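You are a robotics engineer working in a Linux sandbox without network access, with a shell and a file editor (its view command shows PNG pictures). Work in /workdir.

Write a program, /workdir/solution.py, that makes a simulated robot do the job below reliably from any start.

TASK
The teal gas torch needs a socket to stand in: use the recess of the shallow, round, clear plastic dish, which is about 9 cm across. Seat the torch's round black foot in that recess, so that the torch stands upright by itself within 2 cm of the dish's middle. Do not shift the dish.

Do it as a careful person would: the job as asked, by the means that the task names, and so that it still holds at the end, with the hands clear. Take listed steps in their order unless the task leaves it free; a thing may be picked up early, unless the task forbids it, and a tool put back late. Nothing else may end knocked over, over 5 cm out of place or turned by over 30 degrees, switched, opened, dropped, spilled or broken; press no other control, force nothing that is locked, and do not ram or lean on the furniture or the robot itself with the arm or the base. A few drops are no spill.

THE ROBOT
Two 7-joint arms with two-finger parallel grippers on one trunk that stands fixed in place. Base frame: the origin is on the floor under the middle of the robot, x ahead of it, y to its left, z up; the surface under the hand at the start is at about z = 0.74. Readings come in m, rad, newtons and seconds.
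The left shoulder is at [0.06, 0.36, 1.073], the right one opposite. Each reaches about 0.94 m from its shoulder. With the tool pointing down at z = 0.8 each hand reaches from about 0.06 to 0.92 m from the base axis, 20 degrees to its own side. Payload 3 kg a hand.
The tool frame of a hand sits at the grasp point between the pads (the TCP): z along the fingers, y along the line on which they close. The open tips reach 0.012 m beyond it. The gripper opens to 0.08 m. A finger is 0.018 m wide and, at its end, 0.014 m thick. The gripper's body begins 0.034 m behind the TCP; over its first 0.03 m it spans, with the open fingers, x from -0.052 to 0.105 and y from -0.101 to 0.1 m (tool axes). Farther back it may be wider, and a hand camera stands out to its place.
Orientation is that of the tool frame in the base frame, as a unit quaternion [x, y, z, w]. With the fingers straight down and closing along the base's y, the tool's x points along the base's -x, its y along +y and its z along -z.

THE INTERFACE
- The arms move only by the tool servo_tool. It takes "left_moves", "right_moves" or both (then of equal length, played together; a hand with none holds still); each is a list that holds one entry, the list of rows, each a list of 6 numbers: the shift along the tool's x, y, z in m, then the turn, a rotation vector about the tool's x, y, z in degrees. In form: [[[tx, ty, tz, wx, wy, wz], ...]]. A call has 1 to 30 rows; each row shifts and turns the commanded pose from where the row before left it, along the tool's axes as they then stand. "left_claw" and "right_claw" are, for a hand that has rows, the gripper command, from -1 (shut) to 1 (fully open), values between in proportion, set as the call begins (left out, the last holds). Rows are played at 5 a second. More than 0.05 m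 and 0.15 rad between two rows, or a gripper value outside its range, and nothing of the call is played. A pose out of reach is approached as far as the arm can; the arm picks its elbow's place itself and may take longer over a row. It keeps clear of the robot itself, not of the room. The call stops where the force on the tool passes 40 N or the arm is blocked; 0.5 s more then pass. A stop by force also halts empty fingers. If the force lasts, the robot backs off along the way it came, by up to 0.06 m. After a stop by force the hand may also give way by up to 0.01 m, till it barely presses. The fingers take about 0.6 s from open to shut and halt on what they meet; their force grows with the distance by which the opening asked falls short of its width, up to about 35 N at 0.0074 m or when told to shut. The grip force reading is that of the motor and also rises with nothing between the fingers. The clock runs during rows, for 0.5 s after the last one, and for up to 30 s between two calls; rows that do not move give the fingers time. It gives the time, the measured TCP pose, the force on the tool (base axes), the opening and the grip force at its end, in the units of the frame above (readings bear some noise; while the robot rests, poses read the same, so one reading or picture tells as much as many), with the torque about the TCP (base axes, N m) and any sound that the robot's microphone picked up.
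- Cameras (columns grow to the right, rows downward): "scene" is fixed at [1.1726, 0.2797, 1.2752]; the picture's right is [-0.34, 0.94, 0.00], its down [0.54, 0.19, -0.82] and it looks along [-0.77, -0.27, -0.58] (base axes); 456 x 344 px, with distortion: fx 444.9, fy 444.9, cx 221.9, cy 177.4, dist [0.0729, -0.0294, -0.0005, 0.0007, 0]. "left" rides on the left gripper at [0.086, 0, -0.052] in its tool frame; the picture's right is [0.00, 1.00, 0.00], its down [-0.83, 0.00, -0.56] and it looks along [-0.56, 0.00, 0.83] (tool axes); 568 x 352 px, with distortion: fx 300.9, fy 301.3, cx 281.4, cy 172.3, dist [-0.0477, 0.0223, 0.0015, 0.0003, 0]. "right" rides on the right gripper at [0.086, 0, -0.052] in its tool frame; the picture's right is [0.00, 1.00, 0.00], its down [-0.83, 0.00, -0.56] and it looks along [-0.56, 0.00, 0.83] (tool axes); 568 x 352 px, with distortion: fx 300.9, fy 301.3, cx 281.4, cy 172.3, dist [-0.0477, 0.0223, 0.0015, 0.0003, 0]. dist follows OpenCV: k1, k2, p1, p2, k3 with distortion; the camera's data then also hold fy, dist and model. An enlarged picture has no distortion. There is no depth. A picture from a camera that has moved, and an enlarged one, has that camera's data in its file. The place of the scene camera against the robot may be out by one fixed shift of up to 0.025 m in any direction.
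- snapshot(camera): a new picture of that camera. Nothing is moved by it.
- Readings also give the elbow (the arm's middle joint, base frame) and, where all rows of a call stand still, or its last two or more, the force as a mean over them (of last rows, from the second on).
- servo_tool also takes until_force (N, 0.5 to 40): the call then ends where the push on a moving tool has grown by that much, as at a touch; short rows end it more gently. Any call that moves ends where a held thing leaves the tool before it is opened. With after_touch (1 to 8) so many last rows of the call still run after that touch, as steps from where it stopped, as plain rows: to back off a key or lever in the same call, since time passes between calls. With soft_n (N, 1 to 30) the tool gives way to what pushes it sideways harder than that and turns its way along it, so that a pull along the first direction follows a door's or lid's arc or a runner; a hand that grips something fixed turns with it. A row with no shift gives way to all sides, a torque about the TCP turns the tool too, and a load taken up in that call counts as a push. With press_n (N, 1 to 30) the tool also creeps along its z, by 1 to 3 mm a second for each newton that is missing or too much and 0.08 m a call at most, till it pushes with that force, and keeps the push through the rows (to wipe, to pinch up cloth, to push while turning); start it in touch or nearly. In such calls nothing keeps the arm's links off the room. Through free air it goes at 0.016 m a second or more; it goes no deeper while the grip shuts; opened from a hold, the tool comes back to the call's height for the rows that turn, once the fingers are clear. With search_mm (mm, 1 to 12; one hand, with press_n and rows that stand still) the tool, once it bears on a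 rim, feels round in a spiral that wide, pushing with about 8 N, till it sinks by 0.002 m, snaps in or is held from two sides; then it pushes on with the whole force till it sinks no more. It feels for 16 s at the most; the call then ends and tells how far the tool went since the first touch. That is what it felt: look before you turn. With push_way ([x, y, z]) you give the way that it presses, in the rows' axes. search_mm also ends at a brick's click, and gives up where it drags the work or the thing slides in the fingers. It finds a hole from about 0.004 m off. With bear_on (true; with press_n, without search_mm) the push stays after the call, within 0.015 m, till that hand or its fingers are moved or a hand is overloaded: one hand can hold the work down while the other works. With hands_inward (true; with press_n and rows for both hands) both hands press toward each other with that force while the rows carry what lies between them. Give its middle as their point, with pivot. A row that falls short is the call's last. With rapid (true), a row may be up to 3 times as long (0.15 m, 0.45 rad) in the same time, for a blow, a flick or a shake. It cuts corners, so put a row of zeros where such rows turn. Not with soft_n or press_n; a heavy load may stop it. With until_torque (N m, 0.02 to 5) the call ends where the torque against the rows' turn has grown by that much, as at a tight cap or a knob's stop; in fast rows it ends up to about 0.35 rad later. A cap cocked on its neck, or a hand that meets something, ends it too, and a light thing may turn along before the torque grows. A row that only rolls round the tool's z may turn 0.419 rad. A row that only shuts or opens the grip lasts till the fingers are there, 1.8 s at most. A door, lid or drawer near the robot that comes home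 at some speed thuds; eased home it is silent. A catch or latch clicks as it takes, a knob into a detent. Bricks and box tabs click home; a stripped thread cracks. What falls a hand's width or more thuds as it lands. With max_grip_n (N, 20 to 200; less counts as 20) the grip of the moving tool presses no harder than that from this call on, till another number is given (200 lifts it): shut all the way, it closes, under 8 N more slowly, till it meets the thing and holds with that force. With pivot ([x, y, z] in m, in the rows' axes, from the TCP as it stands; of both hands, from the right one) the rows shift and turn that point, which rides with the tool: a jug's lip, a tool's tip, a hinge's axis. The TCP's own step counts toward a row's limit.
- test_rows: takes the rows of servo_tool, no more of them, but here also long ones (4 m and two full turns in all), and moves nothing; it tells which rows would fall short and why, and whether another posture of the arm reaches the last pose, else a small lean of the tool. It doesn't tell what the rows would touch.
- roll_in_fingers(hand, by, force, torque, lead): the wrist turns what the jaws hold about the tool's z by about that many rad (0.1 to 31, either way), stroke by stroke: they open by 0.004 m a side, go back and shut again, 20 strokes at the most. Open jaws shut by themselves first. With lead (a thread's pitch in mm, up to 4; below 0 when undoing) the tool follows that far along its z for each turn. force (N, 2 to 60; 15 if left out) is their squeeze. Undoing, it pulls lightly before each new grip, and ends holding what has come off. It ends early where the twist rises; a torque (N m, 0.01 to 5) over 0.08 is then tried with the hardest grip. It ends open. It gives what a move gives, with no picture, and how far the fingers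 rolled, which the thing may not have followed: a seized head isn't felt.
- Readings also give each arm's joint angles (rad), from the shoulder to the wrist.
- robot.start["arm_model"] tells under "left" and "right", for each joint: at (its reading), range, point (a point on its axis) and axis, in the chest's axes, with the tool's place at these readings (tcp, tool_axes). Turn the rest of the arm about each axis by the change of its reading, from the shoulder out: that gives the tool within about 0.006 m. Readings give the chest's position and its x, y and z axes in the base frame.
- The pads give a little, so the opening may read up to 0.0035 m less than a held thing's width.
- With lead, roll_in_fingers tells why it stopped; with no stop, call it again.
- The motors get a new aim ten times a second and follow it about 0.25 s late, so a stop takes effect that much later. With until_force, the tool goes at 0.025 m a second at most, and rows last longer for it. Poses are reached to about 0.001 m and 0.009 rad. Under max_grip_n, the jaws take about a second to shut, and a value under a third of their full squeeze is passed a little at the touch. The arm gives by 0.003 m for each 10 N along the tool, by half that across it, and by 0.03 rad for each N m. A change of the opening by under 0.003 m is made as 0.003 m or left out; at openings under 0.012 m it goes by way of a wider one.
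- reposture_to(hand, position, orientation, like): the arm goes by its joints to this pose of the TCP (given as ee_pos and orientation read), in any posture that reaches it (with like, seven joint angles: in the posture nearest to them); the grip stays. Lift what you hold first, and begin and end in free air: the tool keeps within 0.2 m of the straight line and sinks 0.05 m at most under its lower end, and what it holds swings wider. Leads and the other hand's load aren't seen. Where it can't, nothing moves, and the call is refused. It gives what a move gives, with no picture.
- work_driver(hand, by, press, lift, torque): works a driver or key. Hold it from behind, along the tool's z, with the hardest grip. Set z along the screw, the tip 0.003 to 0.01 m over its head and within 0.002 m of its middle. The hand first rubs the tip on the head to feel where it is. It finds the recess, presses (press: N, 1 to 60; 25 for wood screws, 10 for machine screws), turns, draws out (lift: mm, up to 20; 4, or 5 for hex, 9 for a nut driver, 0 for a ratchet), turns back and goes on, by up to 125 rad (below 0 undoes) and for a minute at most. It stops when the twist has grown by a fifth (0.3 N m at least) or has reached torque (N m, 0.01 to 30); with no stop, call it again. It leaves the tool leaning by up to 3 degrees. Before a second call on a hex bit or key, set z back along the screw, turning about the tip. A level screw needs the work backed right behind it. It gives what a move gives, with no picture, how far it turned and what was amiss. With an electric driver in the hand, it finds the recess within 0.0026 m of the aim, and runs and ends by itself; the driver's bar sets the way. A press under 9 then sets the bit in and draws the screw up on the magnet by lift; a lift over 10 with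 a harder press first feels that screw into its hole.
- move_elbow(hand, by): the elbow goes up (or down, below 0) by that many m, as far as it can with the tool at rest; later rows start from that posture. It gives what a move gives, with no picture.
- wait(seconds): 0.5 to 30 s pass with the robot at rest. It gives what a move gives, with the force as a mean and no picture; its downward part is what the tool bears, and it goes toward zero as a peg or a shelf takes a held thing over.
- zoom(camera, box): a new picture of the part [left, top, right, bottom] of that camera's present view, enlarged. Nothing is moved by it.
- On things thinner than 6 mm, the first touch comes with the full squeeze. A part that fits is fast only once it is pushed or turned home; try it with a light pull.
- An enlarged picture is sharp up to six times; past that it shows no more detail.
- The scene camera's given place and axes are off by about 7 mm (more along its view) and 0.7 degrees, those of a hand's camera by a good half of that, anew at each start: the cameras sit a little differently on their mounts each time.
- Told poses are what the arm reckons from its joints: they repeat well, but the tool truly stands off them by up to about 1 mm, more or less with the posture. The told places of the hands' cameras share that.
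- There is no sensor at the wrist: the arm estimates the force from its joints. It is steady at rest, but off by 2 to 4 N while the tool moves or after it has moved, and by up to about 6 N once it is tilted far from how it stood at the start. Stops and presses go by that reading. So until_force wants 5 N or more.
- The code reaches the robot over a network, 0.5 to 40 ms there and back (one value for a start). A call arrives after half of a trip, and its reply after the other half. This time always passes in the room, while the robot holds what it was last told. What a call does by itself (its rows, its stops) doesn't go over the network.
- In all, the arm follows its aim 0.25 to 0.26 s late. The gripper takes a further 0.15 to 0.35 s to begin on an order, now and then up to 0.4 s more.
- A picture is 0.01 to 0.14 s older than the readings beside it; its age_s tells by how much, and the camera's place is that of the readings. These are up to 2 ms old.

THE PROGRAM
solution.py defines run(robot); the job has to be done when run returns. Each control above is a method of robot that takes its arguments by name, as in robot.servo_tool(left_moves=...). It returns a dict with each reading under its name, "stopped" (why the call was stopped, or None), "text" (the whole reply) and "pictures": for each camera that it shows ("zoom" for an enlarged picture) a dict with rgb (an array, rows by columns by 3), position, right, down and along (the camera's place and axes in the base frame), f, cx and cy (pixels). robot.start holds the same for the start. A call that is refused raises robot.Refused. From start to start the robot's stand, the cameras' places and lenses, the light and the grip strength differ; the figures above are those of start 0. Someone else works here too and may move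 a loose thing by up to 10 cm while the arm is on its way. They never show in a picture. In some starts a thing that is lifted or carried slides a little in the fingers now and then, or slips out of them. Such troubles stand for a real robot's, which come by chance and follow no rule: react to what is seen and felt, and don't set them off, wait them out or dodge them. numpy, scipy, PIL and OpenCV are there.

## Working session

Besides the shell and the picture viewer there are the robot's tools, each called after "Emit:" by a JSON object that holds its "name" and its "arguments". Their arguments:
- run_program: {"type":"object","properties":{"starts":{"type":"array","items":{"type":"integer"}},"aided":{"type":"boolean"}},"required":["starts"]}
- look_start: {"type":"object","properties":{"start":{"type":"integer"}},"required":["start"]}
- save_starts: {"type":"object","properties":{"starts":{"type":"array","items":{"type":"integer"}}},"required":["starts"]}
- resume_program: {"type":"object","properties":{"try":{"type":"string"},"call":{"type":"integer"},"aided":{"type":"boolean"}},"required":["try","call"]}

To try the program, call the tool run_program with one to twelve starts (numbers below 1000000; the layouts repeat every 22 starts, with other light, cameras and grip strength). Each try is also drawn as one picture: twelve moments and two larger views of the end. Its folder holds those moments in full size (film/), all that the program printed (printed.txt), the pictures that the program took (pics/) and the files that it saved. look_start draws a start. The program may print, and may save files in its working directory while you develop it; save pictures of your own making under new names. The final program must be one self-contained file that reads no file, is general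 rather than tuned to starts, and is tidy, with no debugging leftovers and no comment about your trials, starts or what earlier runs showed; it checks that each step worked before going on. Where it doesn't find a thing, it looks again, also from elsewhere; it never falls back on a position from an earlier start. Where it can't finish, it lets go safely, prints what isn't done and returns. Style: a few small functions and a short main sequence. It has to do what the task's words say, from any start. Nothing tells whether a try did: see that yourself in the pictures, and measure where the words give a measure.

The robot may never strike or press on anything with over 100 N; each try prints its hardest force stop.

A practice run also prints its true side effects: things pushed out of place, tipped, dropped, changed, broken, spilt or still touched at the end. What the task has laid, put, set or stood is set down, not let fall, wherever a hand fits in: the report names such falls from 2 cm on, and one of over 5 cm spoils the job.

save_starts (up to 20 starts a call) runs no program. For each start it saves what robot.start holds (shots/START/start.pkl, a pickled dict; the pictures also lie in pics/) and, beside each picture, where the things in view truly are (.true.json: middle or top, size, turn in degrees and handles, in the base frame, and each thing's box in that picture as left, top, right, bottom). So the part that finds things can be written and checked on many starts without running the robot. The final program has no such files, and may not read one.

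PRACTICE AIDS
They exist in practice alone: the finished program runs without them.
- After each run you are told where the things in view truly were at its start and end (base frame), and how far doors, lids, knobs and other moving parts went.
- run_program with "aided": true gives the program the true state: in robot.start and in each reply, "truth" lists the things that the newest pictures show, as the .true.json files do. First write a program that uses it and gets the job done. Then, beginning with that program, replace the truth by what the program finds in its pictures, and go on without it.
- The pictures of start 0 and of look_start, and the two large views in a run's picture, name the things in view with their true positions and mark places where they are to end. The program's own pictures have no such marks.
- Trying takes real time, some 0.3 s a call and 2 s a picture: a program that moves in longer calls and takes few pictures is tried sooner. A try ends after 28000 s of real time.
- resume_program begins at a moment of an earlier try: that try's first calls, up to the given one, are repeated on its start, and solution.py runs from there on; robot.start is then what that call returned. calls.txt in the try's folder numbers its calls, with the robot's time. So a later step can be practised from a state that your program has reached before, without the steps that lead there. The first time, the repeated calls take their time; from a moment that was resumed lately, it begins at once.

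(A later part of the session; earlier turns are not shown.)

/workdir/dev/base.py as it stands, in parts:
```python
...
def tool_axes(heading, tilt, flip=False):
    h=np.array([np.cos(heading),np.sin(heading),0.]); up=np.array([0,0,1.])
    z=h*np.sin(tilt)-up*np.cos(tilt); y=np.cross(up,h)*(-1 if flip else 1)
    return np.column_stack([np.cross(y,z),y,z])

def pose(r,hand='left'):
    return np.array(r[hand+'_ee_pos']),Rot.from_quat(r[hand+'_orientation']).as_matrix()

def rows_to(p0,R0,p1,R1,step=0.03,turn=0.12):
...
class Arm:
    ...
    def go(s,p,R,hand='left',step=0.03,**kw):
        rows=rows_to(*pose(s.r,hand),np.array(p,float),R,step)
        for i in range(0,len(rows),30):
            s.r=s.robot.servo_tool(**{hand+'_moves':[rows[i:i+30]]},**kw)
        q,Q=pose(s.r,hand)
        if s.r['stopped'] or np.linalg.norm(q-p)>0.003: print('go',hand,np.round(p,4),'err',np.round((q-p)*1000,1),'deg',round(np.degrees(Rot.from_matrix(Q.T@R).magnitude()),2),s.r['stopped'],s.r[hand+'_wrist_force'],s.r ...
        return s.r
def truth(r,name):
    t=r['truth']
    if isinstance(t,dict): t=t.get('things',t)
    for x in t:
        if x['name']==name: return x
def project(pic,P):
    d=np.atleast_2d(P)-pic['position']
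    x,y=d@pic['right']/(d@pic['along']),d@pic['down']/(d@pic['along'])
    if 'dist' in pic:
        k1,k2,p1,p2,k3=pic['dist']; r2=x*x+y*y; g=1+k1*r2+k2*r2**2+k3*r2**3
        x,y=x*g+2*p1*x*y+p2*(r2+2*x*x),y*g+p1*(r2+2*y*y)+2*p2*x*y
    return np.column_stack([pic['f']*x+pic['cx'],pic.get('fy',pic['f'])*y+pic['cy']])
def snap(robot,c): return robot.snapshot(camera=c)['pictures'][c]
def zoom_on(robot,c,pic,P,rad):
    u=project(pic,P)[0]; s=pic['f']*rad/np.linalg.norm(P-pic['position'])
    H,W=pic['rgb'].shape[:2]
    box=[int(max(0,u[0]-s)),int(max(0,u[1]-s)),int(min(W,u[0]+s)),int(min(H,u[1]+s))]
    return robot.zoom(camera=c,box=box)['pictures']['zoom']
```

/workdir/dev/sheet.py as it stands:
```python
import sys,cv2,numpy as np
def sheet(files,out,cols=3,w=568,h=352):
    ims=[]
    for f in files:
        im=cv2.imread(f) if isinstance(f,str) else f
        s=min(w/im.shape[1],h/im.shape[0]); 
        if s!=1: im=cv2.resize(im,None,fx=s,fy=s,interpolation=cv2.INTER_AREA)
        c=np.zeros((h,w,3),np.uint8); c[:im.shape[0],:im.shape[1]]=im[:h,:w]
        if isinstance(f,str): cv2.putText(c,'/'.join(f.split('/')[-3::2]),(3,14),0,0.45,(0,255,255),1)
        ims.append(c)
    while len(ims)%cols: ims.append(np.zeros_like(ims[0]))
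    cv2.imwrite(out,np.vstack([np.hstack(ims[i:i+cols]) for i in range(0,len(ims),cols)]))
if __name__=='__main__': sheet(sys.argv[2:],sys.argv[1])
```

```bash
cd /workdir; cat dev/base.py | sed "s/^        if s.r\['stopped'\] or np.linalg.norm(q-p)>0.003: /        /" > solution.py; cat >> solution.py <<'E'
def run(robot):
    a=Arm(robot); D=np.radians
    k=np.array(truth(robot.start,'torch gas knob')['centre']); d=np.array(truth(robot.start,'clear wire dish')['centre'])
    H=lambda t:np.array([np.cos(t),np.sin(t),0])
    a.go([0.42,-0.33,1.05],tool_axes(0,0),'right')
    hd=D(-45)
    R=tool_axes(hd,D(70),True)
    p=np.array([*((k+d)/2-0.13*H(hd))[:2],0.96])
    a.r=robot.reposture_to(hand='left',position=list(p),orientation=list(Rot.from_matrix(R).as_quat()),like=[-0.3,0.9,0.7,1.8,2.2,0.6,-0.2])
    print(a.r['text'][:330]); snap(robot,'left')
    R=tool_axes(hd,D(85),True)
    a.go([*(k-0.09*H(hd))[:2],0.86],R)
    a.go([*(k-0.09*H(hd))[:2],0.812],R); snap(robot,'left'); pic=snap(robot,'scene')
    p0,R0=pose(a.r)
    if np.degrees(Rot.from_matrix(R0.T@R).magnitude())>2: return
    a.go([*(k-0.004*H(hd))[:2],0.812],R,step=0.01,until_force=6); snap(robot,'left')
    a.r=robot.servo_tool(left_moves=[[[0]*6]*5],left_claw=-1); snap(robot,'left'); print(a.r['left_width'],truth(a.r,'torch gas knob')['centre'],truth(a.r,'butane torch'))
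    zoom_on(robot,'scene',pic,k-[0.05,-0.05,0.06],0.16); zoom_on(robot,'scene',pic,k-[0.02,-0.02,0.04],0.07); snap(robot,'right')
    p=pose(a.r)[0]
    a.go(p+[0,0,0.035],R); a.go(p+[*(d-k)[:2],0.035],R); snap(robot,'left')
    a.go(p+[*(d-k)[:2],0.005],R,step=0.003,until_force=6); snap(robot,'scene')
    print(truth(a.r,'torch gas knob')['centre'],truth(a.r,'butane torch'))
E
```

```text
(no output)
```

Emit:
{"name": "run_program", "arguments": {"starts": [0], "aided": true}}

```text
start 0: the program ran to its end; ended at 18 s after 19 calls; force stops 0; side effects: front tile was pushed out of place; torch is still touched; picture: runs/009_start0/film.png
truly, at the start (base frame, m): butane torch middle [0.723, -0.016, 0.818], turned -135.0 degrees; clear wire dish middle [0.799, 0.106, 0.754], turned -135.0 degrees; torch gas knob middle [0.713, -0.006, 0.901], turned to 0.0 degrees (shut 0.0, open 120.0); kitchen scale middle [0.59, -0.095, 0.749], turned -135.0 degrees; kitchen scale tare button middle [0.491, -0.073, 0.759], slid to -0.0 (shut 0.0, open 0.002); torch igniter key middle [0.694, 0.013, 0.871], slid to -0.0 (shut 0.0, open 0.005); desk lamp middle [0.814, -0.304, 0.968], turned -135.0 degrees; sooted clay tile middle [0.799, 0.106, 0.744], turned -45.0 degrees; phone middle [0.921, 0.237, 0.794], turned -177.0 degrees; end drawer middle [0.679, -0.097, 0.646], slid to 0.0 (shut 0.0, open 0.32); steel parts cup middle [0.856, -0.106, 0.758], turned -135.0 degrees; phone stand middle [0.921, 0.27, 0.77], turned -177.0 degrees; desk lamp switch middle [0.832, -0.388, 0.762], slid to -0.0 (shut 0.0, open 0.002); small plastic disc middle [0.92, 0.34, 0.742], turned -135.0 degrees
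truly, at the end (base frame, m): butane torch middle [0.814, 0.096, 0.818], turned -126.0 degrees; clear wire dish middle [0.842, 0.167, 0.754], turned -127.0 degrees; torch igniter key middle [0.78, 0.121, 0.871], slid to -0.0 (shut 0.0, open 0.005); torch gas knob middle [0.802, 0.105, 0.902], turned to 0.0 degrees (shut 0.0, open 120.0); sooted clay tile middle [0.843, 0.168, 0.744], turned -37.0 degrees; phone middle [0.921, 0.237, 0.794], turned -177.0 degrees; phone stand middle [0.921, 0.27, 0.77], turned -177.0 degrees; steel parts cup middle [0.856, -0.106, 0.758], turned -135.0 degrees; striped tissue pack middle [1.044, 0.112, 0.768]; balled tissue middle [1.011, 0.262, 0.749]; kitchen scale middle [0.59, -0.095, 0.749], turned -135.0 degrees; end drawer middle [0.679, -0.097, 0.646], slid to 0.0 (shut 0.0, open 0.32); crumpled tissue middle [1.09, 0.225, 0.749], its own corners [[1.11, 0.292, 0.74], [1.048, 0.273, 0.741], [1.082, 0.162, 0.753], [1.125, 0.174, 0.757]], 84% lying open; red wire coil middle [1.039, 0.317, 0.759], turned -135.0 degrees; kitchen scale tare button middle [0.491, -0.073, 0.759], slid to -0.0 (shut 0.0, open 0.002)
truly, parts that move: torch gas knob turns from 0 (shut) to 120 (open) degrees: 0 at the start, 0 to 0 on the way, 0 at the end; kitchen scale tare button slides from 0 (shut) to 2 (open) mm: -0 at the start, -0 to -0 on the way, -0 at the end; torch igniter key slides from 0 (shut) to 5 (open) mm: -0 at the start, -0 to -0 on the way, -0 at the end; end drawer slides from 0 (shut) to 320 (open) mm: 0 at the start, 0 to 0 on the way, 0 at the end; desk lamp switch slides from 0 (shut) to 2 (open) mm: -0 at the start, -0 to -0 on the way, -0 at the end; wire drawer slides from 0 (shut) to 320 (open) mm: 0 at the start,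 0 to 0 on the way, 0 at the end
go right [ 0.42 -0.33  1.05] err [-0.3 -0.2 -0.1] deg 0.32 None [0.5, 0.7, 0.0] 0.0799 [0.155, -0.567, -0.072, 2.677, -0.042, 1.025, 0.117] []
clock: 5.8
left_ee_pos: [0.664, 0.1415, 0.9595]
left_orientation: [0.757, -0.313, 0.531, 0.218]
left_wrist_force: [-2.7, 1.1, 2.9]
left_torque: [0.39, -0.34, 0.52]
left_width: 0.0799
left_grasp_force: 0.0
left_joint angles: [-0.585, 0.473, 0.909, 2.122, 2.339, 0.447, 0.201]
left_elbow: [0.2539, 0.4099, 1.331]
right_ee_pos: [0.41
go left [0.6494 0.0576 0.86  ] err [-0.4  0.5  0.7] deg 0.17 None [-4.0, 1.0, 3.9] 0.0799 [-0.38, 0.81, 0.744, 2.093, 2.519, 0.876, -0.206] []
go left [0.6494 0.0576 0.812 ] err [-0.5 -0.9  0. ] deg 0.33 None [-5.3, 1.4, 5.9] 0.0799 [-0.347, 0.939, 0.693, 2.033, 2.475, 0.918, -0.25] []
go left [ 0.7102 -0.0032  0.812 ] err [ 0.7  0.8 -0.8] deg 0.2 None [-5.2, 3.5, 3.7] 0.0799 [-0.173, 1.065, 0.672, 1.714, 2.508, 0.782, -0.218] []
0.0392 [0.714, -0.004, 0.901] {'name': 'butane torch', 'centre': [0.725, -0.015, 0.818], 'size': [0.072, 0.098, 0.156], 'yaw': -135.0, 'tilt': 0, 'foot_top_z': [0.74, 0.896]}
go left [ 0.7104 -0.0025  0.8465] err [ 0.4 -0.1  0.1] deg 0.2 None [-2.8, 2.8, 0.9] 0.0389 [-0.195, 0.986, 0.702, 1.758, 2.539, 0.752, -0.208] []
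go left [0.7964 0.1095 0.8465] err [-0.  -0.2  0.6] deg 0.33 None [-3.9, -1.8, 6.4] 0.0389 [-0.291, 1.042, 0.648, 1.576, 2.197, 0.686, 0.099] []
go left [0.7964 0.1095 0.8165] err [-0.   0.  30.6] deg 0.43 stopped in row 3 (left hand): the force on the tool changed by as much as was asked; the commanded pose now lies on the row's line, as far along as the tool got [-3.9, -0.2, 4.6] 0.0389 [-0.293, 1.042, 0.646, 1.576, 2.196, 0.688, 0.101] []
[0.802, 0.105, 0.902] {'name': 'butane torch', 'centre': [0.814, 0.096, 0.818], 'size': [0.072, 0.098, 0.156], 'yaw': -126.0, 'tilt': 0, 'foot_top_z': [0.74, 0.897]}
```

```bash
cd /workdir; python3 dev/sheet.py dev/s.png $(ls $(ls -d runs/*_start0 | tail -1)/pics/*.png | grep -v 000_ | grep -v right)
```

```text
(no output)
```

View /workdir/dev/s.png

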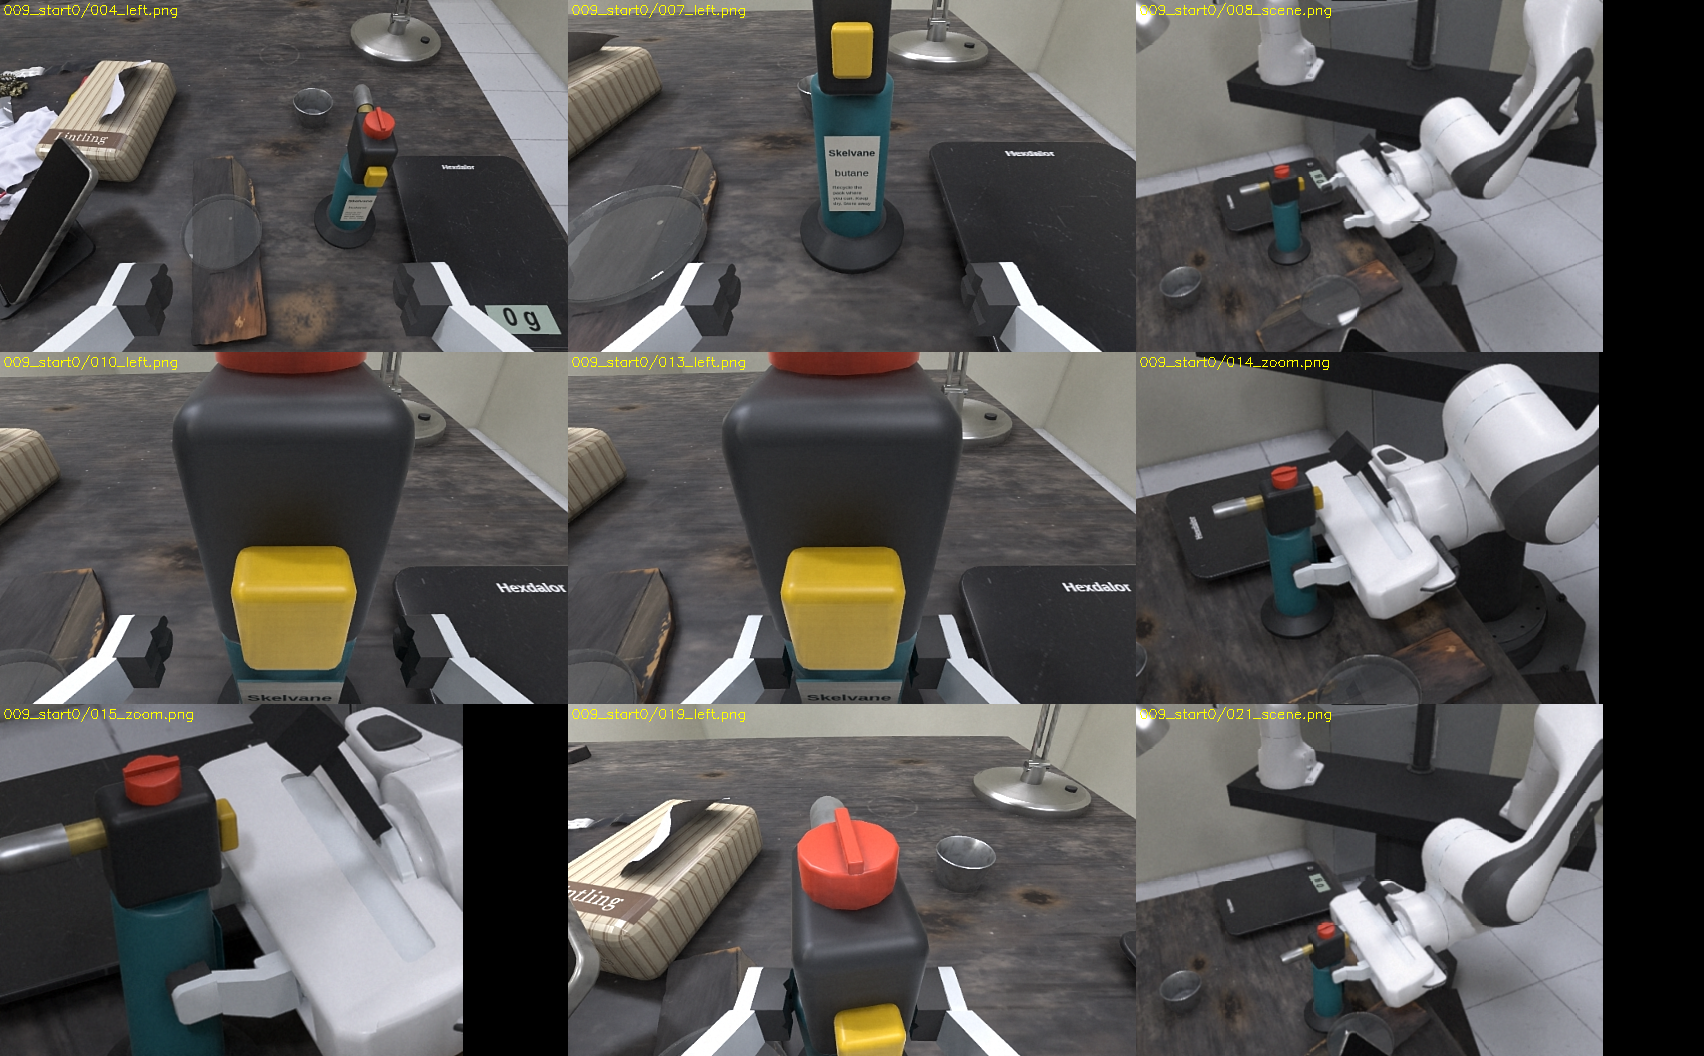

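```bash
cd /workdir; cat dev/base.py > solution.py; cat >> solution.py <<'E'
LOG=[]
def run(robot):
    a=Arm(robot); D=np.radians; out=[]
    k=np.array(truth(robot.start,'torch gas knob')['centre']); d=np.array(truth(robot.start,'clear wire dish')['centre'])
    H=lambda t:np.array([np.cos(t),np.sin(t),0])
    def rec(tag,pic,r):
        LOG.append(dict(tag=tag,pic=pic,truth={n:truth(r,n) for n in ('butane torch','torch gas knob','torch igniter key','clear wire dish')},pose=pose(a.r),width=a.r['left_width'],q=a.r['left_joint angles']))
    def shot(tag,cam='left'):
        r=robot.snapshot(camera=cam); p=r['pictures'][cam]; rec(tag,p,r); return p,r
    def view(hd,tilt,roll,M,dist):
        R=tool_axes(D(hd),D(tilt),True)@Rot.from_rotvec([0,0,D(roll)]).as_matrix()
        return M-R@(np.array([0.086,0,-0.052])+dist*np.array([-0.56,0,0.83])),R
    a.go([0.42,-0.33,1.05],tool_axes(0,0),'right')
    M=np.array([*((k+d)/2)[:2],0.80])
    sc,r=shot('scene','scene'); rec('scenez',zoom_on(robot,'scene',sc,d,0.07),r)
    p,R=view(-45,70,0,M,0.33)
    a.r=robot.reposture_to(hand='left',position=list(p),orientation=list(Rot.from_matrix(R).as_quat()),like=[-0.3,0.9,0.7,1.8,2.2,0.6,-0.2])
    for i,v in enumerate([(-45,70,0,0.33),(-85,55,0,0.27),(-60,62,25,0.27),(-35,80,-25,0.27),(-45,70,0,0.27)]):
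        a.go(*view(*v[:3],M,v[3])); p,r=shot('view%d'%i); rec('zoom%d'%i,zoom_on(robot,'left',p,d,0.06),r)
        out.append(f"view {v} {np.round(pose(a.r)[0],3)} {a.r['left_joint angles']}")
    hd=D(-45); R=tool_axes(hd,D(85),True)
    for c in range(6):
        k=np.array(truth(a.r if c else r,'torch gas knob')['centre']); g=np.array([*(k-0.003*H(hd))[:2],0.812])
        if c==0: a.go(g-0.09*H(hd)+[0,0,0.05],R)
        a.go(g-0.09*H(hd),R); shot('pre')
        if c==0: out.append(f"pre {a.r['left_joint angles']}")
        a.go(g,R,step=0.015)
        a.r=robot.servo_tool(left_moves=[[[0]*6]*5],left_claw=-1); p,r=shot('shut')
        last=np.array(truth(r,'torch gas knob')['centre'])-pose(a.r)[0]
        if c==0: out.append(f"shut {np.round(last*1000)} {a.r['left_width']}")
        for j,s in enumerate([0,0.01,0.02,0.01,0,0.02,0]):
            a.go(g+[0,0,0.034]+s*H(D(45)),R,step=0.012)
            t=truth(a.r,'butane torch'); rel=np.array(truth(a.r,'torch gas knob')['centre'])-pose(a.r)[0]
            if j==0 and c==0: shot('held')
            if np.linalg.norm(rel-last)>0.002:
                shot('slid'); out.append(f"c{c} j{j} t{a.r['clock']} d{np.round((rel-last)*1000)} y{t['yaw']} tilt{t['tilt']} f{t['foot_top_z'][0]} w{a.r['left_width']} g{a.r['left_grasp_force']} {a.r['stopped']}"); last=rel
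        z=pose(a.r)[0][2]-(t['foot_top_z'][0]-0.74)
        a.r=robot.servo_tool(left_moves=[rows_to(*pose(a.r),np.array([*g[:2],z-0.006]),R,0.003)],until_force=7)
        out.append(f"   touch {(pose(a.r)[0][2]-z)*1000:.1f} {bool(a.r['stopped'])} {a.r['left_wrist_force']}")
        a.r=robot.servo_tool(left_moves=[[[0]*6]*5],left_claw=1)
        a.go(pose(a.r)[0]-0.09*H(hd),R)
        if truth(a.r,'butane torch')['tilt']>3: break
    pickle.dump(LOG,open('log.pkl','wb')); open('out.txt','w').write('\n'.join(out)+'\n')
E
```

```text
(no output)
```

Emit:
{"name": "run_program", "arguments": {"starts": [0,5,7,9,12,20], "aided": true}}

```text
start 0: the program ran to its end; ended at 119 s after 113 calls; force stops 0; side effects: none; picture: runs/010_start0/film.png
truly, at the start (base frame, m): butane torch middle [0.723, -0.016, 0.818], turned -135.0 degrees; clear wire dish middle [0.799, 0.106, 0.754], turned -135.0 degrees; torch gas knob middle [0.713, -0.006, 0.901], turned to 0.0 degrees (shut 0.0, open 120.0); kitchen scale middle [0.59, -0.095, 0.749], turned -135.0 degrees; kitchen scale tare button middle [0.491, -0.073, 0.759], slid to -0.0 (shut 0.0, open 0.002); torch igniter key middle [0.694, 0.013, 0.871], slid to -0.0 (shut 0.0, open 0.005); desk lamp middle [0.814, -0.304, 0.968], turned -135.0 degrees; sooted clay tile middle [0.799, 0.106, 0.744], turned -45.0 degrees; phone middle [0.921, 0.237, 0.794], turned -177.0 degrees; end drawer middle [0.679, -0.097, 0.646], slid to 0.0 (shut 0.0, open 0.32); steel parts cup middle [0.856, -0.106, 0.758], turned -135.0 degrees; phone stand middle [0.921, 0.27, 0.77], turned -177.0 degrees; desk lamp switch middle [0.832, -0.388, 0.762], slid to -0.0 (shut 0.0, open 0.002); small plastic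 disc middle [0.92, 0.34, 0.742], turned -135.0 degrees
truly, at the end (base frame, m): butane torch middle [0.731, -0.009, 0.818], turned -127.0 degrees; clear wire dish middle [0.799, 0.106, 0.754], turned -135.0 degrees; torch igniter key middle [0.698, 0.016, 0.871], slid to -0.0 (shut 0.0, open 0.005); torch gas knob middle [0.719, 0.0, 0.901], turned to 0.0 degrees (shut 0.0, open 120.0); sooted clay tile middle [0.799, 0.106, 0.744], turned -45.0 degrees; kitchen scale middle [0.59, -0.095, 0.749], turned -135.0 degrees; kitchen scale tare button middle [0.491, -0.073, 0.759], slid to -0.0 (shut 0.0, open 0.002); end drawer middle [0.679, -0.097, 0.646], slid to 0.0 (shut 0.0, open 0.32); steel parts cup middle [0.856, -0.106, 0.758], turned -135.0 degrees; phone middle [0.921, 0.237, 0.794], turned -177.0 degrees; phone stand middle [0.921, 0.27, 0.77], turned -177.0 degrees; striped tissue pack middle [1.037, 0.108, 0.768]; balled tissue middle [1.011, 0.262, 0.749]; desk lamp middle [0.814, -0.304, 0.968], turned -135.0 degrees
truly, parts that move: torch gas knob turns from 0 (shut) to 120 (open) degrees: 0 at the start, 0 to 0 on the way, 0 at the end; kitchen scale tare button slides from 0 (shut) to 2 (open) mm: -0 at the start, -0 to -0 on the way, -0 at the end; torch igniter key slides from 0 (shut) to 5 (open) mm: -0 at the start, -0 to -0 on the way, -0 at the end; end drawer slides from 0 (shut) to 320 (open) mm: 0 at the start, 0 to 0 on the way, 0 at the end; desk lamp switch slides from 0 (shut) to 2 (open) mm: -0 at the start, -0 to -0 on the way, -0 at the end; wire drawer slides from 0 (shut) to 320 (open) mm: 0 at the start, 0 to 0 on the way, 0 at the end

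start 5: the program ran to its end; ended at 113 s after 114 calls; force stops 0; side effects: none; picture: runs/010_start5/film.png
truly, at the start (base frame, m): butane torch middle [0.759, -0.051, 0.818], turned -135.0 degrees; clear wire dish middle [0.834, 0.071, 0.754], turned -135.0 degrees; kitchen scale tare button middle [0.526, -0.109, 0.759], slid to -0.0 (shut 0.0, open 0.002); kitchen scale middle [0.626, -0.131, 0.749], turned -135.0 degrees; torch gas knob middle [0.748, -0.041, 0.901], turned to 0.0 degrees (shut 0.0, open 120.0); torch igniter key middle [0.729, -0.022, 0.871], slid to -0.0 (shut 0.0, open 0.005); end drawer middle [0.714, -0.132, 0.646], slid to 0.0 (shut 0.0, open 0.32)
truly, at the end (base frame, m): butane torch middle [0.76, -0.05, 0.818], turned -126.0 degrees; clear wire dish middle [0.834, 0.071, 0.754], turned -135.0 degrees; torch igniter key middle [0.727, -0.026, 0.871], slid to -0.0 (shut 0.0, open 0.005); torch gas knob middle [0.748, -0.042, 0.901], turned to 0.0 degrees (shut 0.0, open 120.0); sooted clay tile middle [0.834, 0.071, 0.744], turned -45.0 degrees; kitchen scale middle [0.626, -0.131, 0.749], turned -135.0 degrees; kitchen scale tare button middle [0.526, -0.109, 0.759], slid to -0.0 (shut 0.0, open 0.002); end drawer middle [0.714, -0.132, 0.646], slid to 0.0 (shut 0.0, open 0.32); steel parts cup middle [0.891, -0.141, 0.758], turned -135.0 degrees; wire drawer middle [0.888, 0.042, 0.646], slid to 0.0 (shut 0.0, open 0.32); phone middle [0.956, 0.202, 0.794], turned -177.0 degrees; phone stand middle [0.956, 0.235, 0.77], turned -177.0 degrees; striped tissue pack middle [1.072, 0.072, 0.768]; small plastic disc middle [0.955, 0.305, 0.742], turned -135.0 degrees; balled tissue middle [1.046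, 0.227, 0.749]; desk lamp middle [0.849, -0.34, 0.968], turned -135.0 degrees
truly, parts that move: kitchen scale tare button slides from 0 (shut) to 2 (open) mm: -0 at the start, -0 to -0 on the way, -0 at the end; torch gas knob turns from 0 (shut) to 120 (open) degrees: 0 at the start, 0 to 0 on the way, 0 at the end; torch igniter key slides from 0 (shut) to 5 (open) mm: -0 at the start, -0 to -0 on the way, -0 at the end; end drawer slides from 0 (shut) to 320 (open) mm: 0 at the start, 0 to 0 on the way, 0 at the end; wire drawer slides from 0 (shut) to 320 (open) mm: 0 at the start, 0 to 0 on the way, 0 at the end; desk lamp switch slides from 0 (shut) to 2 (open) mm: -0 at the start, -0 to -0 on the way, -0 at the end

start 7: the program ran to its end; ended at 121 s after 114 calls; force stops 0; side effects: none; picture: runs/010_start7/film.png
truly, at the start (base frame, m): butane torch middle [0.794, -0.087, 0.818], turned -135.0 degrees; clear wire dish middle [0.87, 0.036, 0.754], turned -135.0 degrees; kitchen scale tare button middle [0.561, -0.144, 0.759], slid to -0.0 (shut 0.0, open 0.002); torch gas knob middle [0.783, -0.076, 0.901], turned to 0.0 degrees (shut 0.0, open 120.0); kitchen scale middle [0.661, -0.166, 0.749], turned -135.0 degrees; torch igniter key middle [0.765, -0.057, 0.871], slid to -0.0 (shut 0.0, open 0.005)
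truly, at the end (base frame, m): butane torch middle [0.792, -0.084, 0.818], turned -142.0 degrees; clear wire dish middle [0.87, 0.036, 0.754], turned -135.0 degrees; torch igniter key middle [0.766, -0.051, 0.871], slid to -0.0 (shut 0.0, open 0.005); torch gas knob middle [0.783, -0.072, 0.901], turned to 0.0 degrees (shut 0.0, open 120.0); sooted clay tile middle [0.87, 0.036, 0.744], turned -45.0 degrees; kitchen scale middle [0.661, -0.166, 0.749], turned -135.0 degrees; kitchen scale tare button middle [0.561, -0.144, 0.759], slid to -0.0 (shut 0.0, open 0.002); end drawer middle [0.75, -0.168, 0.646], slid to 0.0 (shut 0.0, open 0.32); wire drawer middle [0.923, 0.007, 0.646], slid to 0.0 (shut 0.0, open 0.32); steel parts cup middle [0.926, -0.177, 0.758], turned -135.0 degrees; phone middle [0.992, 0.167, 0.794], turned -177.0 degrees; phone stand middle [0.992, 0.2, 0.77], turned -177.0 degrees; small plastic disc middle [0.99, 0.27, 0.742], turned -135.0 degrees; striped tissue pack middle [1.108, 0.037, 0.768]
truly, parts that move: kitchen scale tare button slides from 0 (shut) to 2 (open) mm: -0 at the start, -0 to -0 on the way, -0 at the end; torch gas knob turns from 0 (shut) to 120 (open) degrees: 0 at the start, 0 to 0 on the way, 0 at the end; torch igniter key slides from 0 (shut) to 5 (open) mm: -0 at the start, -0 to -0 on the way, -0 at the end; wire drawer slides from 0 (shut) to 320 (open) mm: 0 at the start, 0 to 0 on the way, 0 at the end; end drawer slides from 0 (shut) to 320 (open) mm: 0 at the start, 0 to 0 on the way, 0 at the end; desk lamp switch slides from 0 (shut) to 2 (open) mm: -0 at the start, -0 to -0 on the way, -0 at the end

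start 9: the program ran to its end; ended at 117 s after 113 calls; force stops 0; side effects: none; picture: runs/010_start9/film.png
truly, at the start (base frame, m): butane torch middle [0.723, -0.016, 0.818], turned -135.0 degrees; clear wire dish middle [0.799, 0.106, 0.754], turned -135.0 degrees; torch gas knob middle [0.713, -0.006, 0.901], turned to 0.0 degrees (shut 0.0, open 120.0); torch igniter key middle [0.694, 0.013, 0.871], slid to -0.0 (shut 0.0, open 0.005); kitchen scale middle [0.59, -0.095, 0.749], turned -135.0 degrees; kitchen scale tare button middle [0.491, -0.073, 0.759], slid to -0.0 (shut 0.0, open 0.002); desk lamp middle [0.814, -0.304, 0.968], turned -135.0 degrees; steel parts cup middle [0.856, -0.106, 0.758], turned -135.0 degrees; desk lamp switch middle [0.832, -0.388, 0.762], slid to -0.0 (shut 0.0, open 0.002)
truly, at the end (base frame, m): butane torch middle [0.72, -0.019, 0.818], turned -144.0 degrees; clear wire dish middle [0.799, 0.106, 0.754], turned -135.0 degrees; torch igniter key middle [0.696, 0.015, 0.871], slid to -0.0 (shut 0.0, open 0.005); torch gas knob middle [0.711, -0.007, 0.901], turned to 0.0 degrees (shut 0.0, open 120.0); sooted clay tile middle [0.799, 0.106, 0.744], turned -45.0 degrees; kitchen scale middle [0.59, -0.095, 0.749], turned -135.0 degrees; kitchen scale tare button middle [0.491, -0.073, 0.759], slid to -0.0 (shut 0.0, open 0.002); end drawer middle [0.679, -0.097, 0.646], slid to 0.0 (shut 0.0, open 0.32); wire drawer middle [0.853, 0.077, 0.646], slid to 0.0 (shut 0.0, open 0.32); steel parts cup middle [0.856, -0.106, 0.758], turned -135.0 degrees; phone middle [0.921, 0.237, 0.794], turned -177.0 degrees; phone stand middle [0.921, 0.27, 0.77], turned -177.0 degrees; striped tissue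 pack middle [1.037, 0.108, 0.768]; balled tissue middle [1.011, 0.262, 0.749]; desk lamp middle [0.814, -0.304, 0.968], turned -135.0 degrees
truly, parts that move: torch gas knob turns from 0 (shut) to 120 (open) degrees: 0 at the start, 0 to 0 on the way, 0 at the end; torch igniter key slides from 0 (shut) to 5 (open) mm: -0 at the start, -0 to -0 on the way, -0 at the end; kitchen scale tare button slides from 0 (shut) to 2 (open) mm: -0 at the start, -0 to -0 on the way, -0 at the end; desk lamp switch slides from 0 (shut) to 2 (open) mm: -0 at the start, -0 to -0 on the way, -0 at the end; wire drawer slides from 0 (shut) to 320 (open) mm: 0 at the start, 0 to 0 on the way, 0 at the end; end drawer slides from 0 (shut) to 320 (open) mm: 0 at the start, 0 to 0 on the way, 0 at the end

start 12: the program ran to its end; ended at 120 s after 111 calls; force stops 0; side effects: none; picture: runs/010_start12/film.png
truly, at the start (base frame, m): butane torch middle [0.794, -0.087, 0.818], turned -135.0 degrees; clear wire dish middle [0.87, 0.035, 0.754], turned -135.0 degrees; kitchen scale tare button middle [0.561, -0.144, 0.759], slid to -0.0 (shut 0.0, open 0.002); kitchen scale middle [0.661, -0.166, 0.749], turned -135.0 degrees; torch gas knob middle [0.783, -0.076, 0.901], turned to 0.0 degrees (shut 0.0, open 120.0); torch igniter key middle [0.765, -0.057, 0.871], slid to -0.0 (shut 0.0, open 0.005); desk lamp middle [0.884, -0.375, 0.968], turned -135.0 degrees; end drawer middle [0.75, -0.168, 0.646], slid to 0.0 (shut 0.0, open 0.32)
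truly, at the end (base frame, m): butane torch middle [0.794, -0.091, 0.818], turned -137.0 degrees; clear wire dish middle [0.87, 0.035, 0.754], turned -135.0 degrees; torch igniter key middle [0.765, -0.06, 0.871], slid to -0.0 (shut 0.0, open 0.005); torch gas knob middle [0.783, -0.08, 0.901], turned to 0.0 degrees (shut 0.0, open 120.0); kitchen scale middle [0.661, -0.166, 0.749], turned -135.0 degrees; sooted clay tile middle [0.87, 0.035, 0.744], turned -45.0 degrees; kitchen scale tare button middle [0.561, -0.144, 0.759], slid to -0.0 (shut 0.0, open 0.002); end drawer middle [0.75, -0.168, 0.646], slid to 0.0 (shut 0.0, open 0.32); wire drawer middle [0.923, 0.006, 0.646], slid to 0.0 (shut 0.0, open 0.32); steel parts cup middle [0.926, -0.177, 0.758], turned -135.0 degrees; phone middle [0.992, 0.166, 0.794], turned -177.0 degrees; phone stand middle [0.992, 0.2, 0.77], turned -177.0 degrees; striped tissue pack middle [1.108, 0.037, 0.768]; small plastic disc middle [0.99, 0.269, 0.742], turned -135.0 degrees; desk lamp middle [0.884, -0.375, 0.968], turned -135.0 degrees
truly, parts that move: kitchen scale tare button slides from 0 (shut) to 2 (open) mm: -0 at the start, -0 to -0 on the way, -0 at the end; torch gas knob turns from 0 (shut) to 120 (open) degrees: 0 at the start, 0 to 0 on the way, 0 at the end; torch igniter key slides from 0 (shut) to 5 (open) mm: -0 at the start, -0 to -0 on the way, -0 at the end; end drawer slides from 0 (shut) to 320 (open) mm: 0 at the start, 0 to 0 on the way, 0 at the end; wire drawer slides from 0 (shut) to 320 (open) mm: 0 at the start, 0 to 0 on the way, 0 at the end; desk lamp switch slides from 0 (shut) to 2 (open) mm: -0 at the start, -0 to -0 on the way, -0 at the end

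start 20: the program ran to its end; ended at 120 s after 113 calls; force stops 0; side effects: none; picture: runs/010_start20/film.png
truly, at the start (base frame, m): butane torch middle [0.759, -0.051, 0.818], turned -135.0 degrees; clear wire dish middle [0.834, 0.071, 0.754], turned -135.0 degrees; kitchen scale tare button middle [0.526, -0.109, 0.759], slid to -0.0 (shut 0.0, open 0.002); kitchen scale middle [0.626, -0.131, 0.749], turned -135.0 degrees; torch gas knob middle [0.748, -0.041, 0.901], turned to 0.0 degrees (shut 0.0, open 120.0); torch igniter key middle [0.729, -0.022, 0.871], slid to -0.0 (shut 0.0, open 0.005); desk lamp middle [0.849, -0.34, 0.968], turned -135.0 degrees; end drawer middle [0.714, -0.132, 0.646], slid to 0.0 (shut 0.0, open 0.32); steel parts cup middle [0.891, -0.141, 0.758], turned -135.0 degrees; sooted clay tile middle [0.834, 0.071, 0.744], turned -45.0 degrees
truly, at the end (base frame, m): butane torch middle [0.762, -0.049, 0.818], turned -132.0 degrees; clear wire dish middle [0.834, 0.071, 0.754], turned -135.0 degrees; torch igniter key middle [0.731, -0.021, 0.871], slid to -0.0 (shut 0.0, open 0.005); torch gas knob middle [0.75, -0.039, 0.901], turned to 0.0 degrees (shut 0.0, open 120.0); sooted clay tile middle [0.834, 0.071, 0.744], turned -45.0 degrees; kitchen scale middle [0.626, -0.131, 0.749], turned -135.0 degrees; kitchen scale tare button middle [0.526, -0.109, 0.759], slid to -0.0 (shut 0.0, open 0.002); end drawer middle [0.714, -0.132, 0.646], slid to 0.0 (shut 0.0, open 0.32); wire drawer middle [0.888, 0.042, 0.646], slid to 0.0 (shut 0.0, open 0.32); steel parts cup middle [0.891, -0.141, 0.758], turned -135.0 degrees; phone middle [0.956, 0.202, 0.794], turned -177.0 degrees; phone stand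 middle [0.956, 0.235, 0.77], turned -177.0 degrees; striped tissue pack middle [1.072, 0.072, 0.768]; small plastic disc middle [0.955, 0.305, 0.742], turned -135.0 degrees; desk lamp middle [0.849, -0.34, 0.968], turned -135.0 degrees
truly, parts that move: kitchen scale tare button slides from 0 (shut) to 2 (open) mm: -0 at the start, -0 to -0 on the way, -0 at the end; torch gas knob turns from 0 (shut) to 120 (open) degrees: 0 at the start, 0 to 0 on the way, 0 at the end; torch igniter key slides from 0 (shut) to 5 (open) mm: -0 at the start, -0 to -0 on the way, -0 at the end; end drawer slides from 0 (shut) to 320 (open) mm: 0 at the start, 0 to 0 on the way, 0 at the end; wire drawer slides from 0 (shut) to 320 (open) mm: 0 at the start, 0 to 0 on the way, 0 at the end; desk lamp switch slides from 0 (shut) to 2 (open) mm: -0 at the start, -0 to -0 on the way, -0 at the end
go left [ 0.762  -0.0257  0.846 ] err [-2.1 -3.7  0.9] deg 0.33 None [-4.4, -1.0, 8.7] 0.0392 [-0.213, 1.222, 0.873, 1.457, 2.412, 0.531, -0.267] []
go left [ 0.7479 -0.0399  0.846 ] err [2.8 3.8 0.9] deg 0.53 None [0.9, 4.2, 8.7] 0.0392 [-0.209, 1.21, 0.869, 1.489, 2.475, 0.555, -0.323] []
```

```bash
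cd /workdir; cat runs/010_start0/out.txt; grep -v touch runs/010_start7/out.txt; for s in 5 9 12 20; do echo $s; grep '^c' runs/010_start$s/out.txt; done; cat runs/010_*/out.txt | grep touch | awk '{printf "%s/%s ",$2,$3}'
```

```text
view (-45, 70, 0, 0.33) [0.633 0.174 0.969] [-0.733, 0.337, 0.984, 2.276, 2.276, 0.539, 0.302]
view (-85, 55, 0, 0.27) [0.746 0.153 0.951] [-0.379, 0.716, 0.627, 1.662, 0.766, 0.84, 1.225]
view (-60, 62, 25, 0.27) [0.67  0.144 0.932] [-0.714, 0.698, 1.082, 2.07, 1.576, 0.258, 0.197]
view (-35, 80, -25, 0.27) [0.642 0.164 0.888] [-0.901, 0.915, 1.084, 2.236, 2.623, 0.672, -0.072]
view (-45, 70, 0, 0.27) [0.657 0.148 0.92 ] [-0.777, 0.747, 1.089, 2.091, 2.421, 0.34, -0.152]
pre [-0.52, 1.075, 0.857, 2.021, 2.423, 0.806, -0.396]
shut [ 2.  0. 89.] 0.0392
   touch 0.2 True [-3.6, 2.6, 4.6]
   touch -0.4 True [-3.2, 0.9, 5.1]
c2 j5 t60.1 d[-0. -1. -4.] y-131.0 tilt1 f0.769 w0.0389 g35.2 None
   touch -0.5 True [-3.3, 1.3, 1.8]
   touch -0.2 True [-4.0, 0.8, 4.6]
   touch -0.1 True [-4.9, 3.0, 4.1]
c5 j5 t111.8 d[ 0. -1. -6.] y-126.0 tilt0 f0.767 w0.0392 g35.2 None
   touch -0.7 True [-4.6, 2.2, 5.4]
view (-45, 70, 0, 0.33) [0.702 0.103 0.969] [-0.435, 0.576, 0.848, 1.93, 2.37, 0.347, 0.171]
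view (-85, 55, 0, 0.27) [0.818 0.083 0.952] [-0.122, 0.955, 0.511, 1.218, 0.689, 0.904, 1.393]
view (-60, 62, 25, 0.27) [0.741 0.073 0.933] [-0.443, 0.88, 0.997, 1.78, 1.248, 0.141, 0.51]
view (-35, 80, -25, 0.27) [0.712 0.094 0.888] [-0.677, 1.112, 1.077, 1.902, 2.74, 0.546, -0.243]
view (-45, 70, 0, 0.27) [0.728 0.079 0.919] [-0.525, 0.984, 1.045, 1.7, 2.534, 0.173, -0.335]
pre [-0.346, 1.286, 0.929, 1.628, 2.417, 0.611, -0.422]
shut [ 3. -3. 89.] 0.0392
c0 j0 t23.4 d[ -1.   1. -25.] y-136.0 tilt0 f0.748 w0.0392 g43.1 None
c0 j6 t28.3 d[ 1. -1. -3.] y-139.0 tilt2 f0.744 w0.0388 g43.0 None
c3 j4 t78.2 d[ 0. -0. -2.] y-142.0 tilt0 f0.772 w0.0392 g42.8 None
5
c0 j0 t20.8 d[ -2.   2. -29.] y-123.0 tilt0 f0.744 w0.0389 g32.3 None
c2 j0 t53.8 d[ -1.   0. -28.] y-126.0 tilt0 f0.744 w0.0389 g32.1 None
c5 j0 t104.0 d[ -1.  -1. -30.] y-126.0 tilt1 f0.742 w0.0389 g32.0 None
9
c3 j0 t74.3 d[ -1.   1. -29.] y-142.0 tilt1 f0.746 w0.0388 g37.3 None
c4 j0 t89.7 d[ -0.   1. -34.] y-144.0 tilt0 f0.74 w0.0388 g37.5 None
12
20
c4 j0 t92.5 d[ -1.   0. -35.] y-135.0 tilt0 f0.74 w0.0392 g21.3 None
c5 j0 t109.1 d[-2.  2.  0.] y-135.0 tilt1 f0.772 w0.0392 g22.0 None
0.2/True -0.4/True -0.5/True -0.2/True -0.1/True -0.7/True -0.4/True 0.0/True -0.6/True -0.8/True -0.5/True -0.4/True 0.0/True 0.2/True -0.4/True -0.4/True -2.0/True 2.9/True -0.7/True 0.2/True -0.4/True -0.1/True 0.1/True 0.1/True -1.9/True -0.3/True -0.1/True -0.4/True 0.0/True 0.2/True -0.4/True -0.5/True -0.3/True -0.3/True -0.3/True -0.2/True 
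```

```bash
cd /workdir; python3 - <<'E'
import pickle,cv2,sys
sys.path.insert(0,'dev')
from sheet import sheet
ims=[]
for s in (7,20):
  L=pickle.load(open(f'runs/010_start{s}/log.pkl','rb'))
  for pre in ('view','zoom'):
    for l in L:
      if l['tag'] in [pre+str(i) for i in range(4)]:
        im=l['pic']['rgb'][:,:,::-1].copy(); cv2.putText(im,f"{s} "+l['tag'],(3,14),0,0.5,(0,255,255),1); ims.append(im)
sheet(ims,'dev/s.png',cols=4,w=450,h=280)
E
```

```text
(no output)
```

View /workdir/dev/s.png

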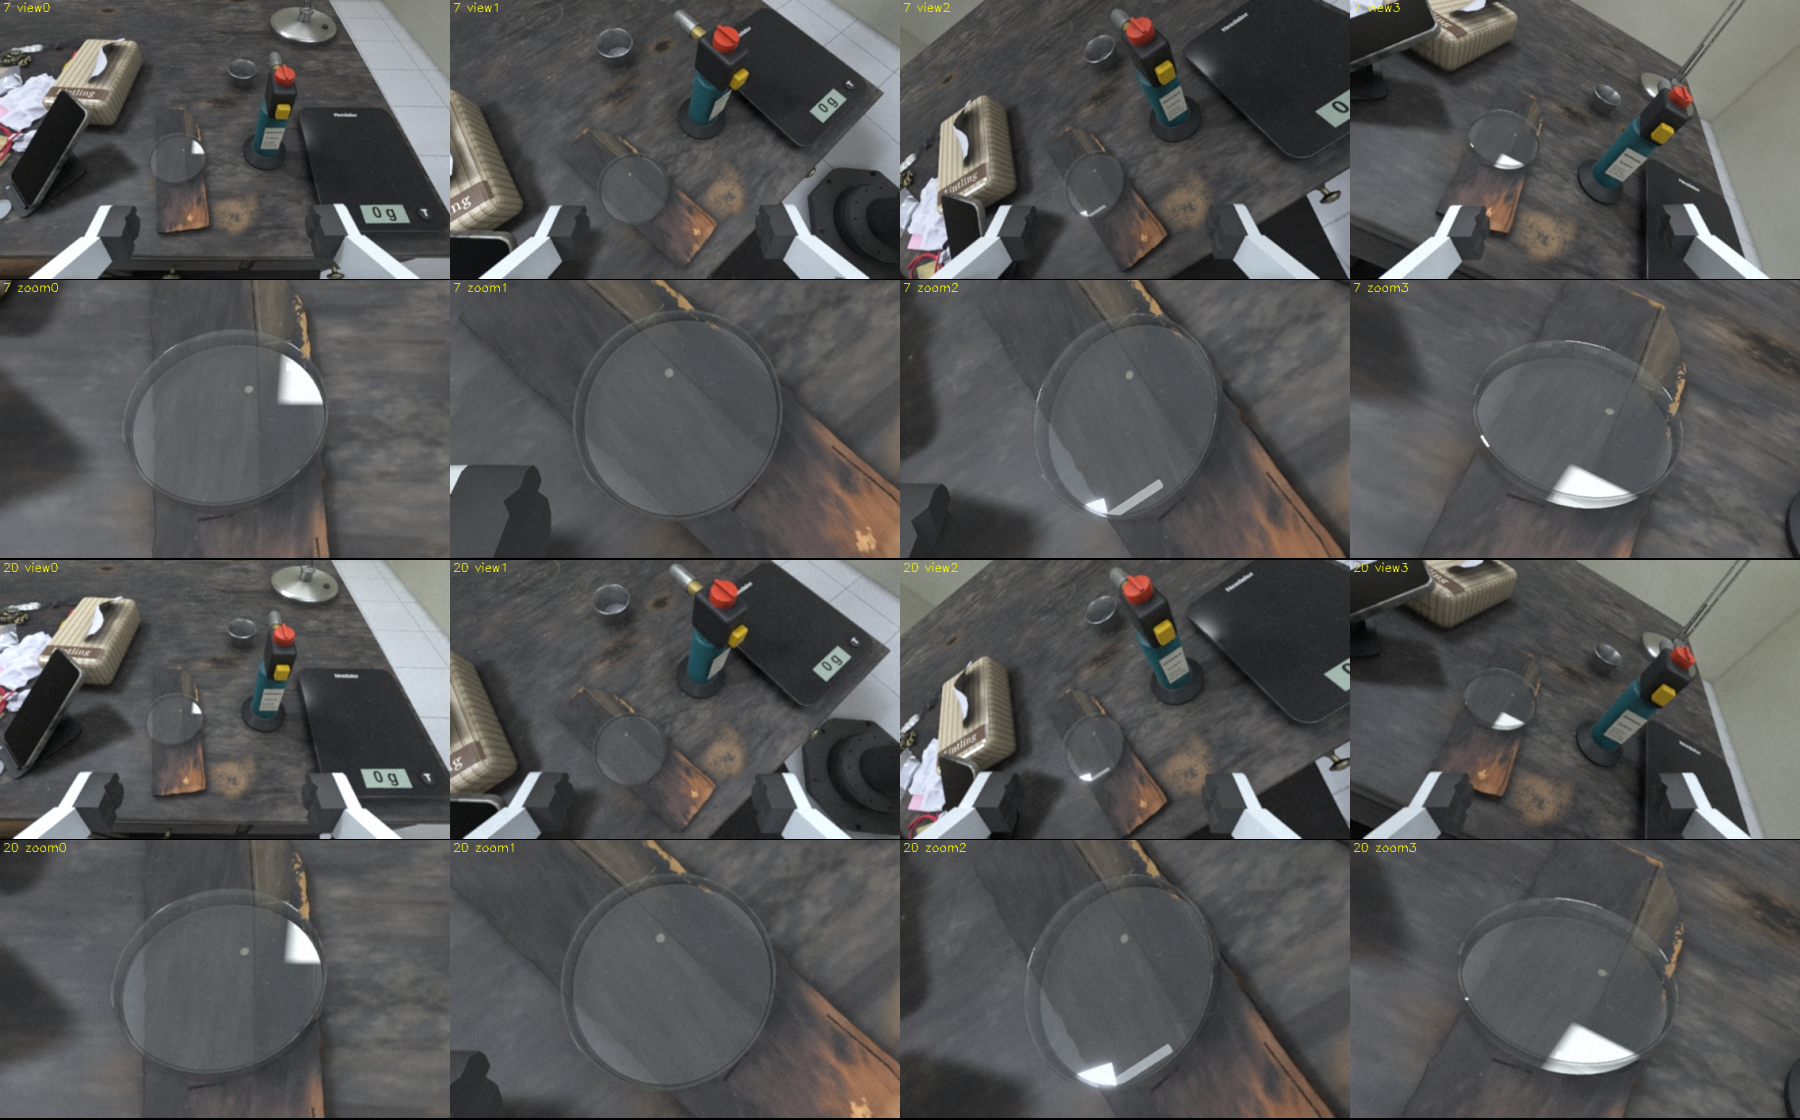

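```bash
cd /workdir; cat > dev/p1.py <<'E'
import pickle,glob,cv2,numpy as np
from base import project
from scipy.spatial.transform import Rotation as Rot
np.set_printoptions(precision=1,suppress=True,linewidth=200)
# colour statistics of knob / key / body over all starts and cameras
rows={'knob':[],'key':[],'teal':[]}
for i in range(40):
    s=pickle.load(open(f'../shots/{i}/start.pkl','rb'))
    import json
    T={t['name']:t for c in ('scene','left','right') for t in json.load(open(f'../shots/{i}/pics/000_{c}.true.json'))['things']}
    k=np.array(T['torch gas knob']['centre'])
    for c,p in s['pictures'].items():
        hsv=cv2.cvtColor(p['rgb'],cv2.COLOR_RGB2HSV_FULL).astype(float); h=(hsv[...,0]*360/256+30)%360-30
        for name,P,lo,hi in (('knob',k,-25,25),('key',np.array(T['torch igniter key']['centre']),30,70),('teal',k-[0,0,0.08],150,220)):
            u=project(p,P)[0].round().astype(int)
            if not(12<u[0]<h.shape[1]-12 and 12<u[1]<h.shape[0]-12): continue
            w=np.s_[u[1]-12:u[1]+12,u[0]-12:u[0]+12]
            m=(h[w]>lo)&(h[w]<hi)&(hsv[w][...,1]>110)
            if m.sum()>40: rows[name].append([np.median(h[w][m]),np.median(hsv[w][...,1][m]),np.median(hsv[w][...,2][m])])
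for n,r in rows.items(): print(n,len(r),np.percentile(r,[0,5,50,95,100],axis=0).T.round().tolist())
E
cd dev; python3 p1.py
```

```text
knob 73 [[4.0, 6.0, 7.0, 8.0, 8.0], [144.0, 151.0, 171.0, 183.0, 195.0], [59.0, 107.0, 144.0, 185.0, 202.0]]
key 88 [[39.0, 41.0, 45.0, 46.0, 48.0], [134.0, 151.0, 177.0, 196.0, 203.0], [89.0, 93.0, 117.0, 143.0, 155.0]]
teal 107 [[180.0, 184.0, 188.0, 191.0, 191.0], [121.0, 129.0, 148.0, 162.0, 188.0], [33.0, 51.0, 64.0, 83.0, 92.0]]
```

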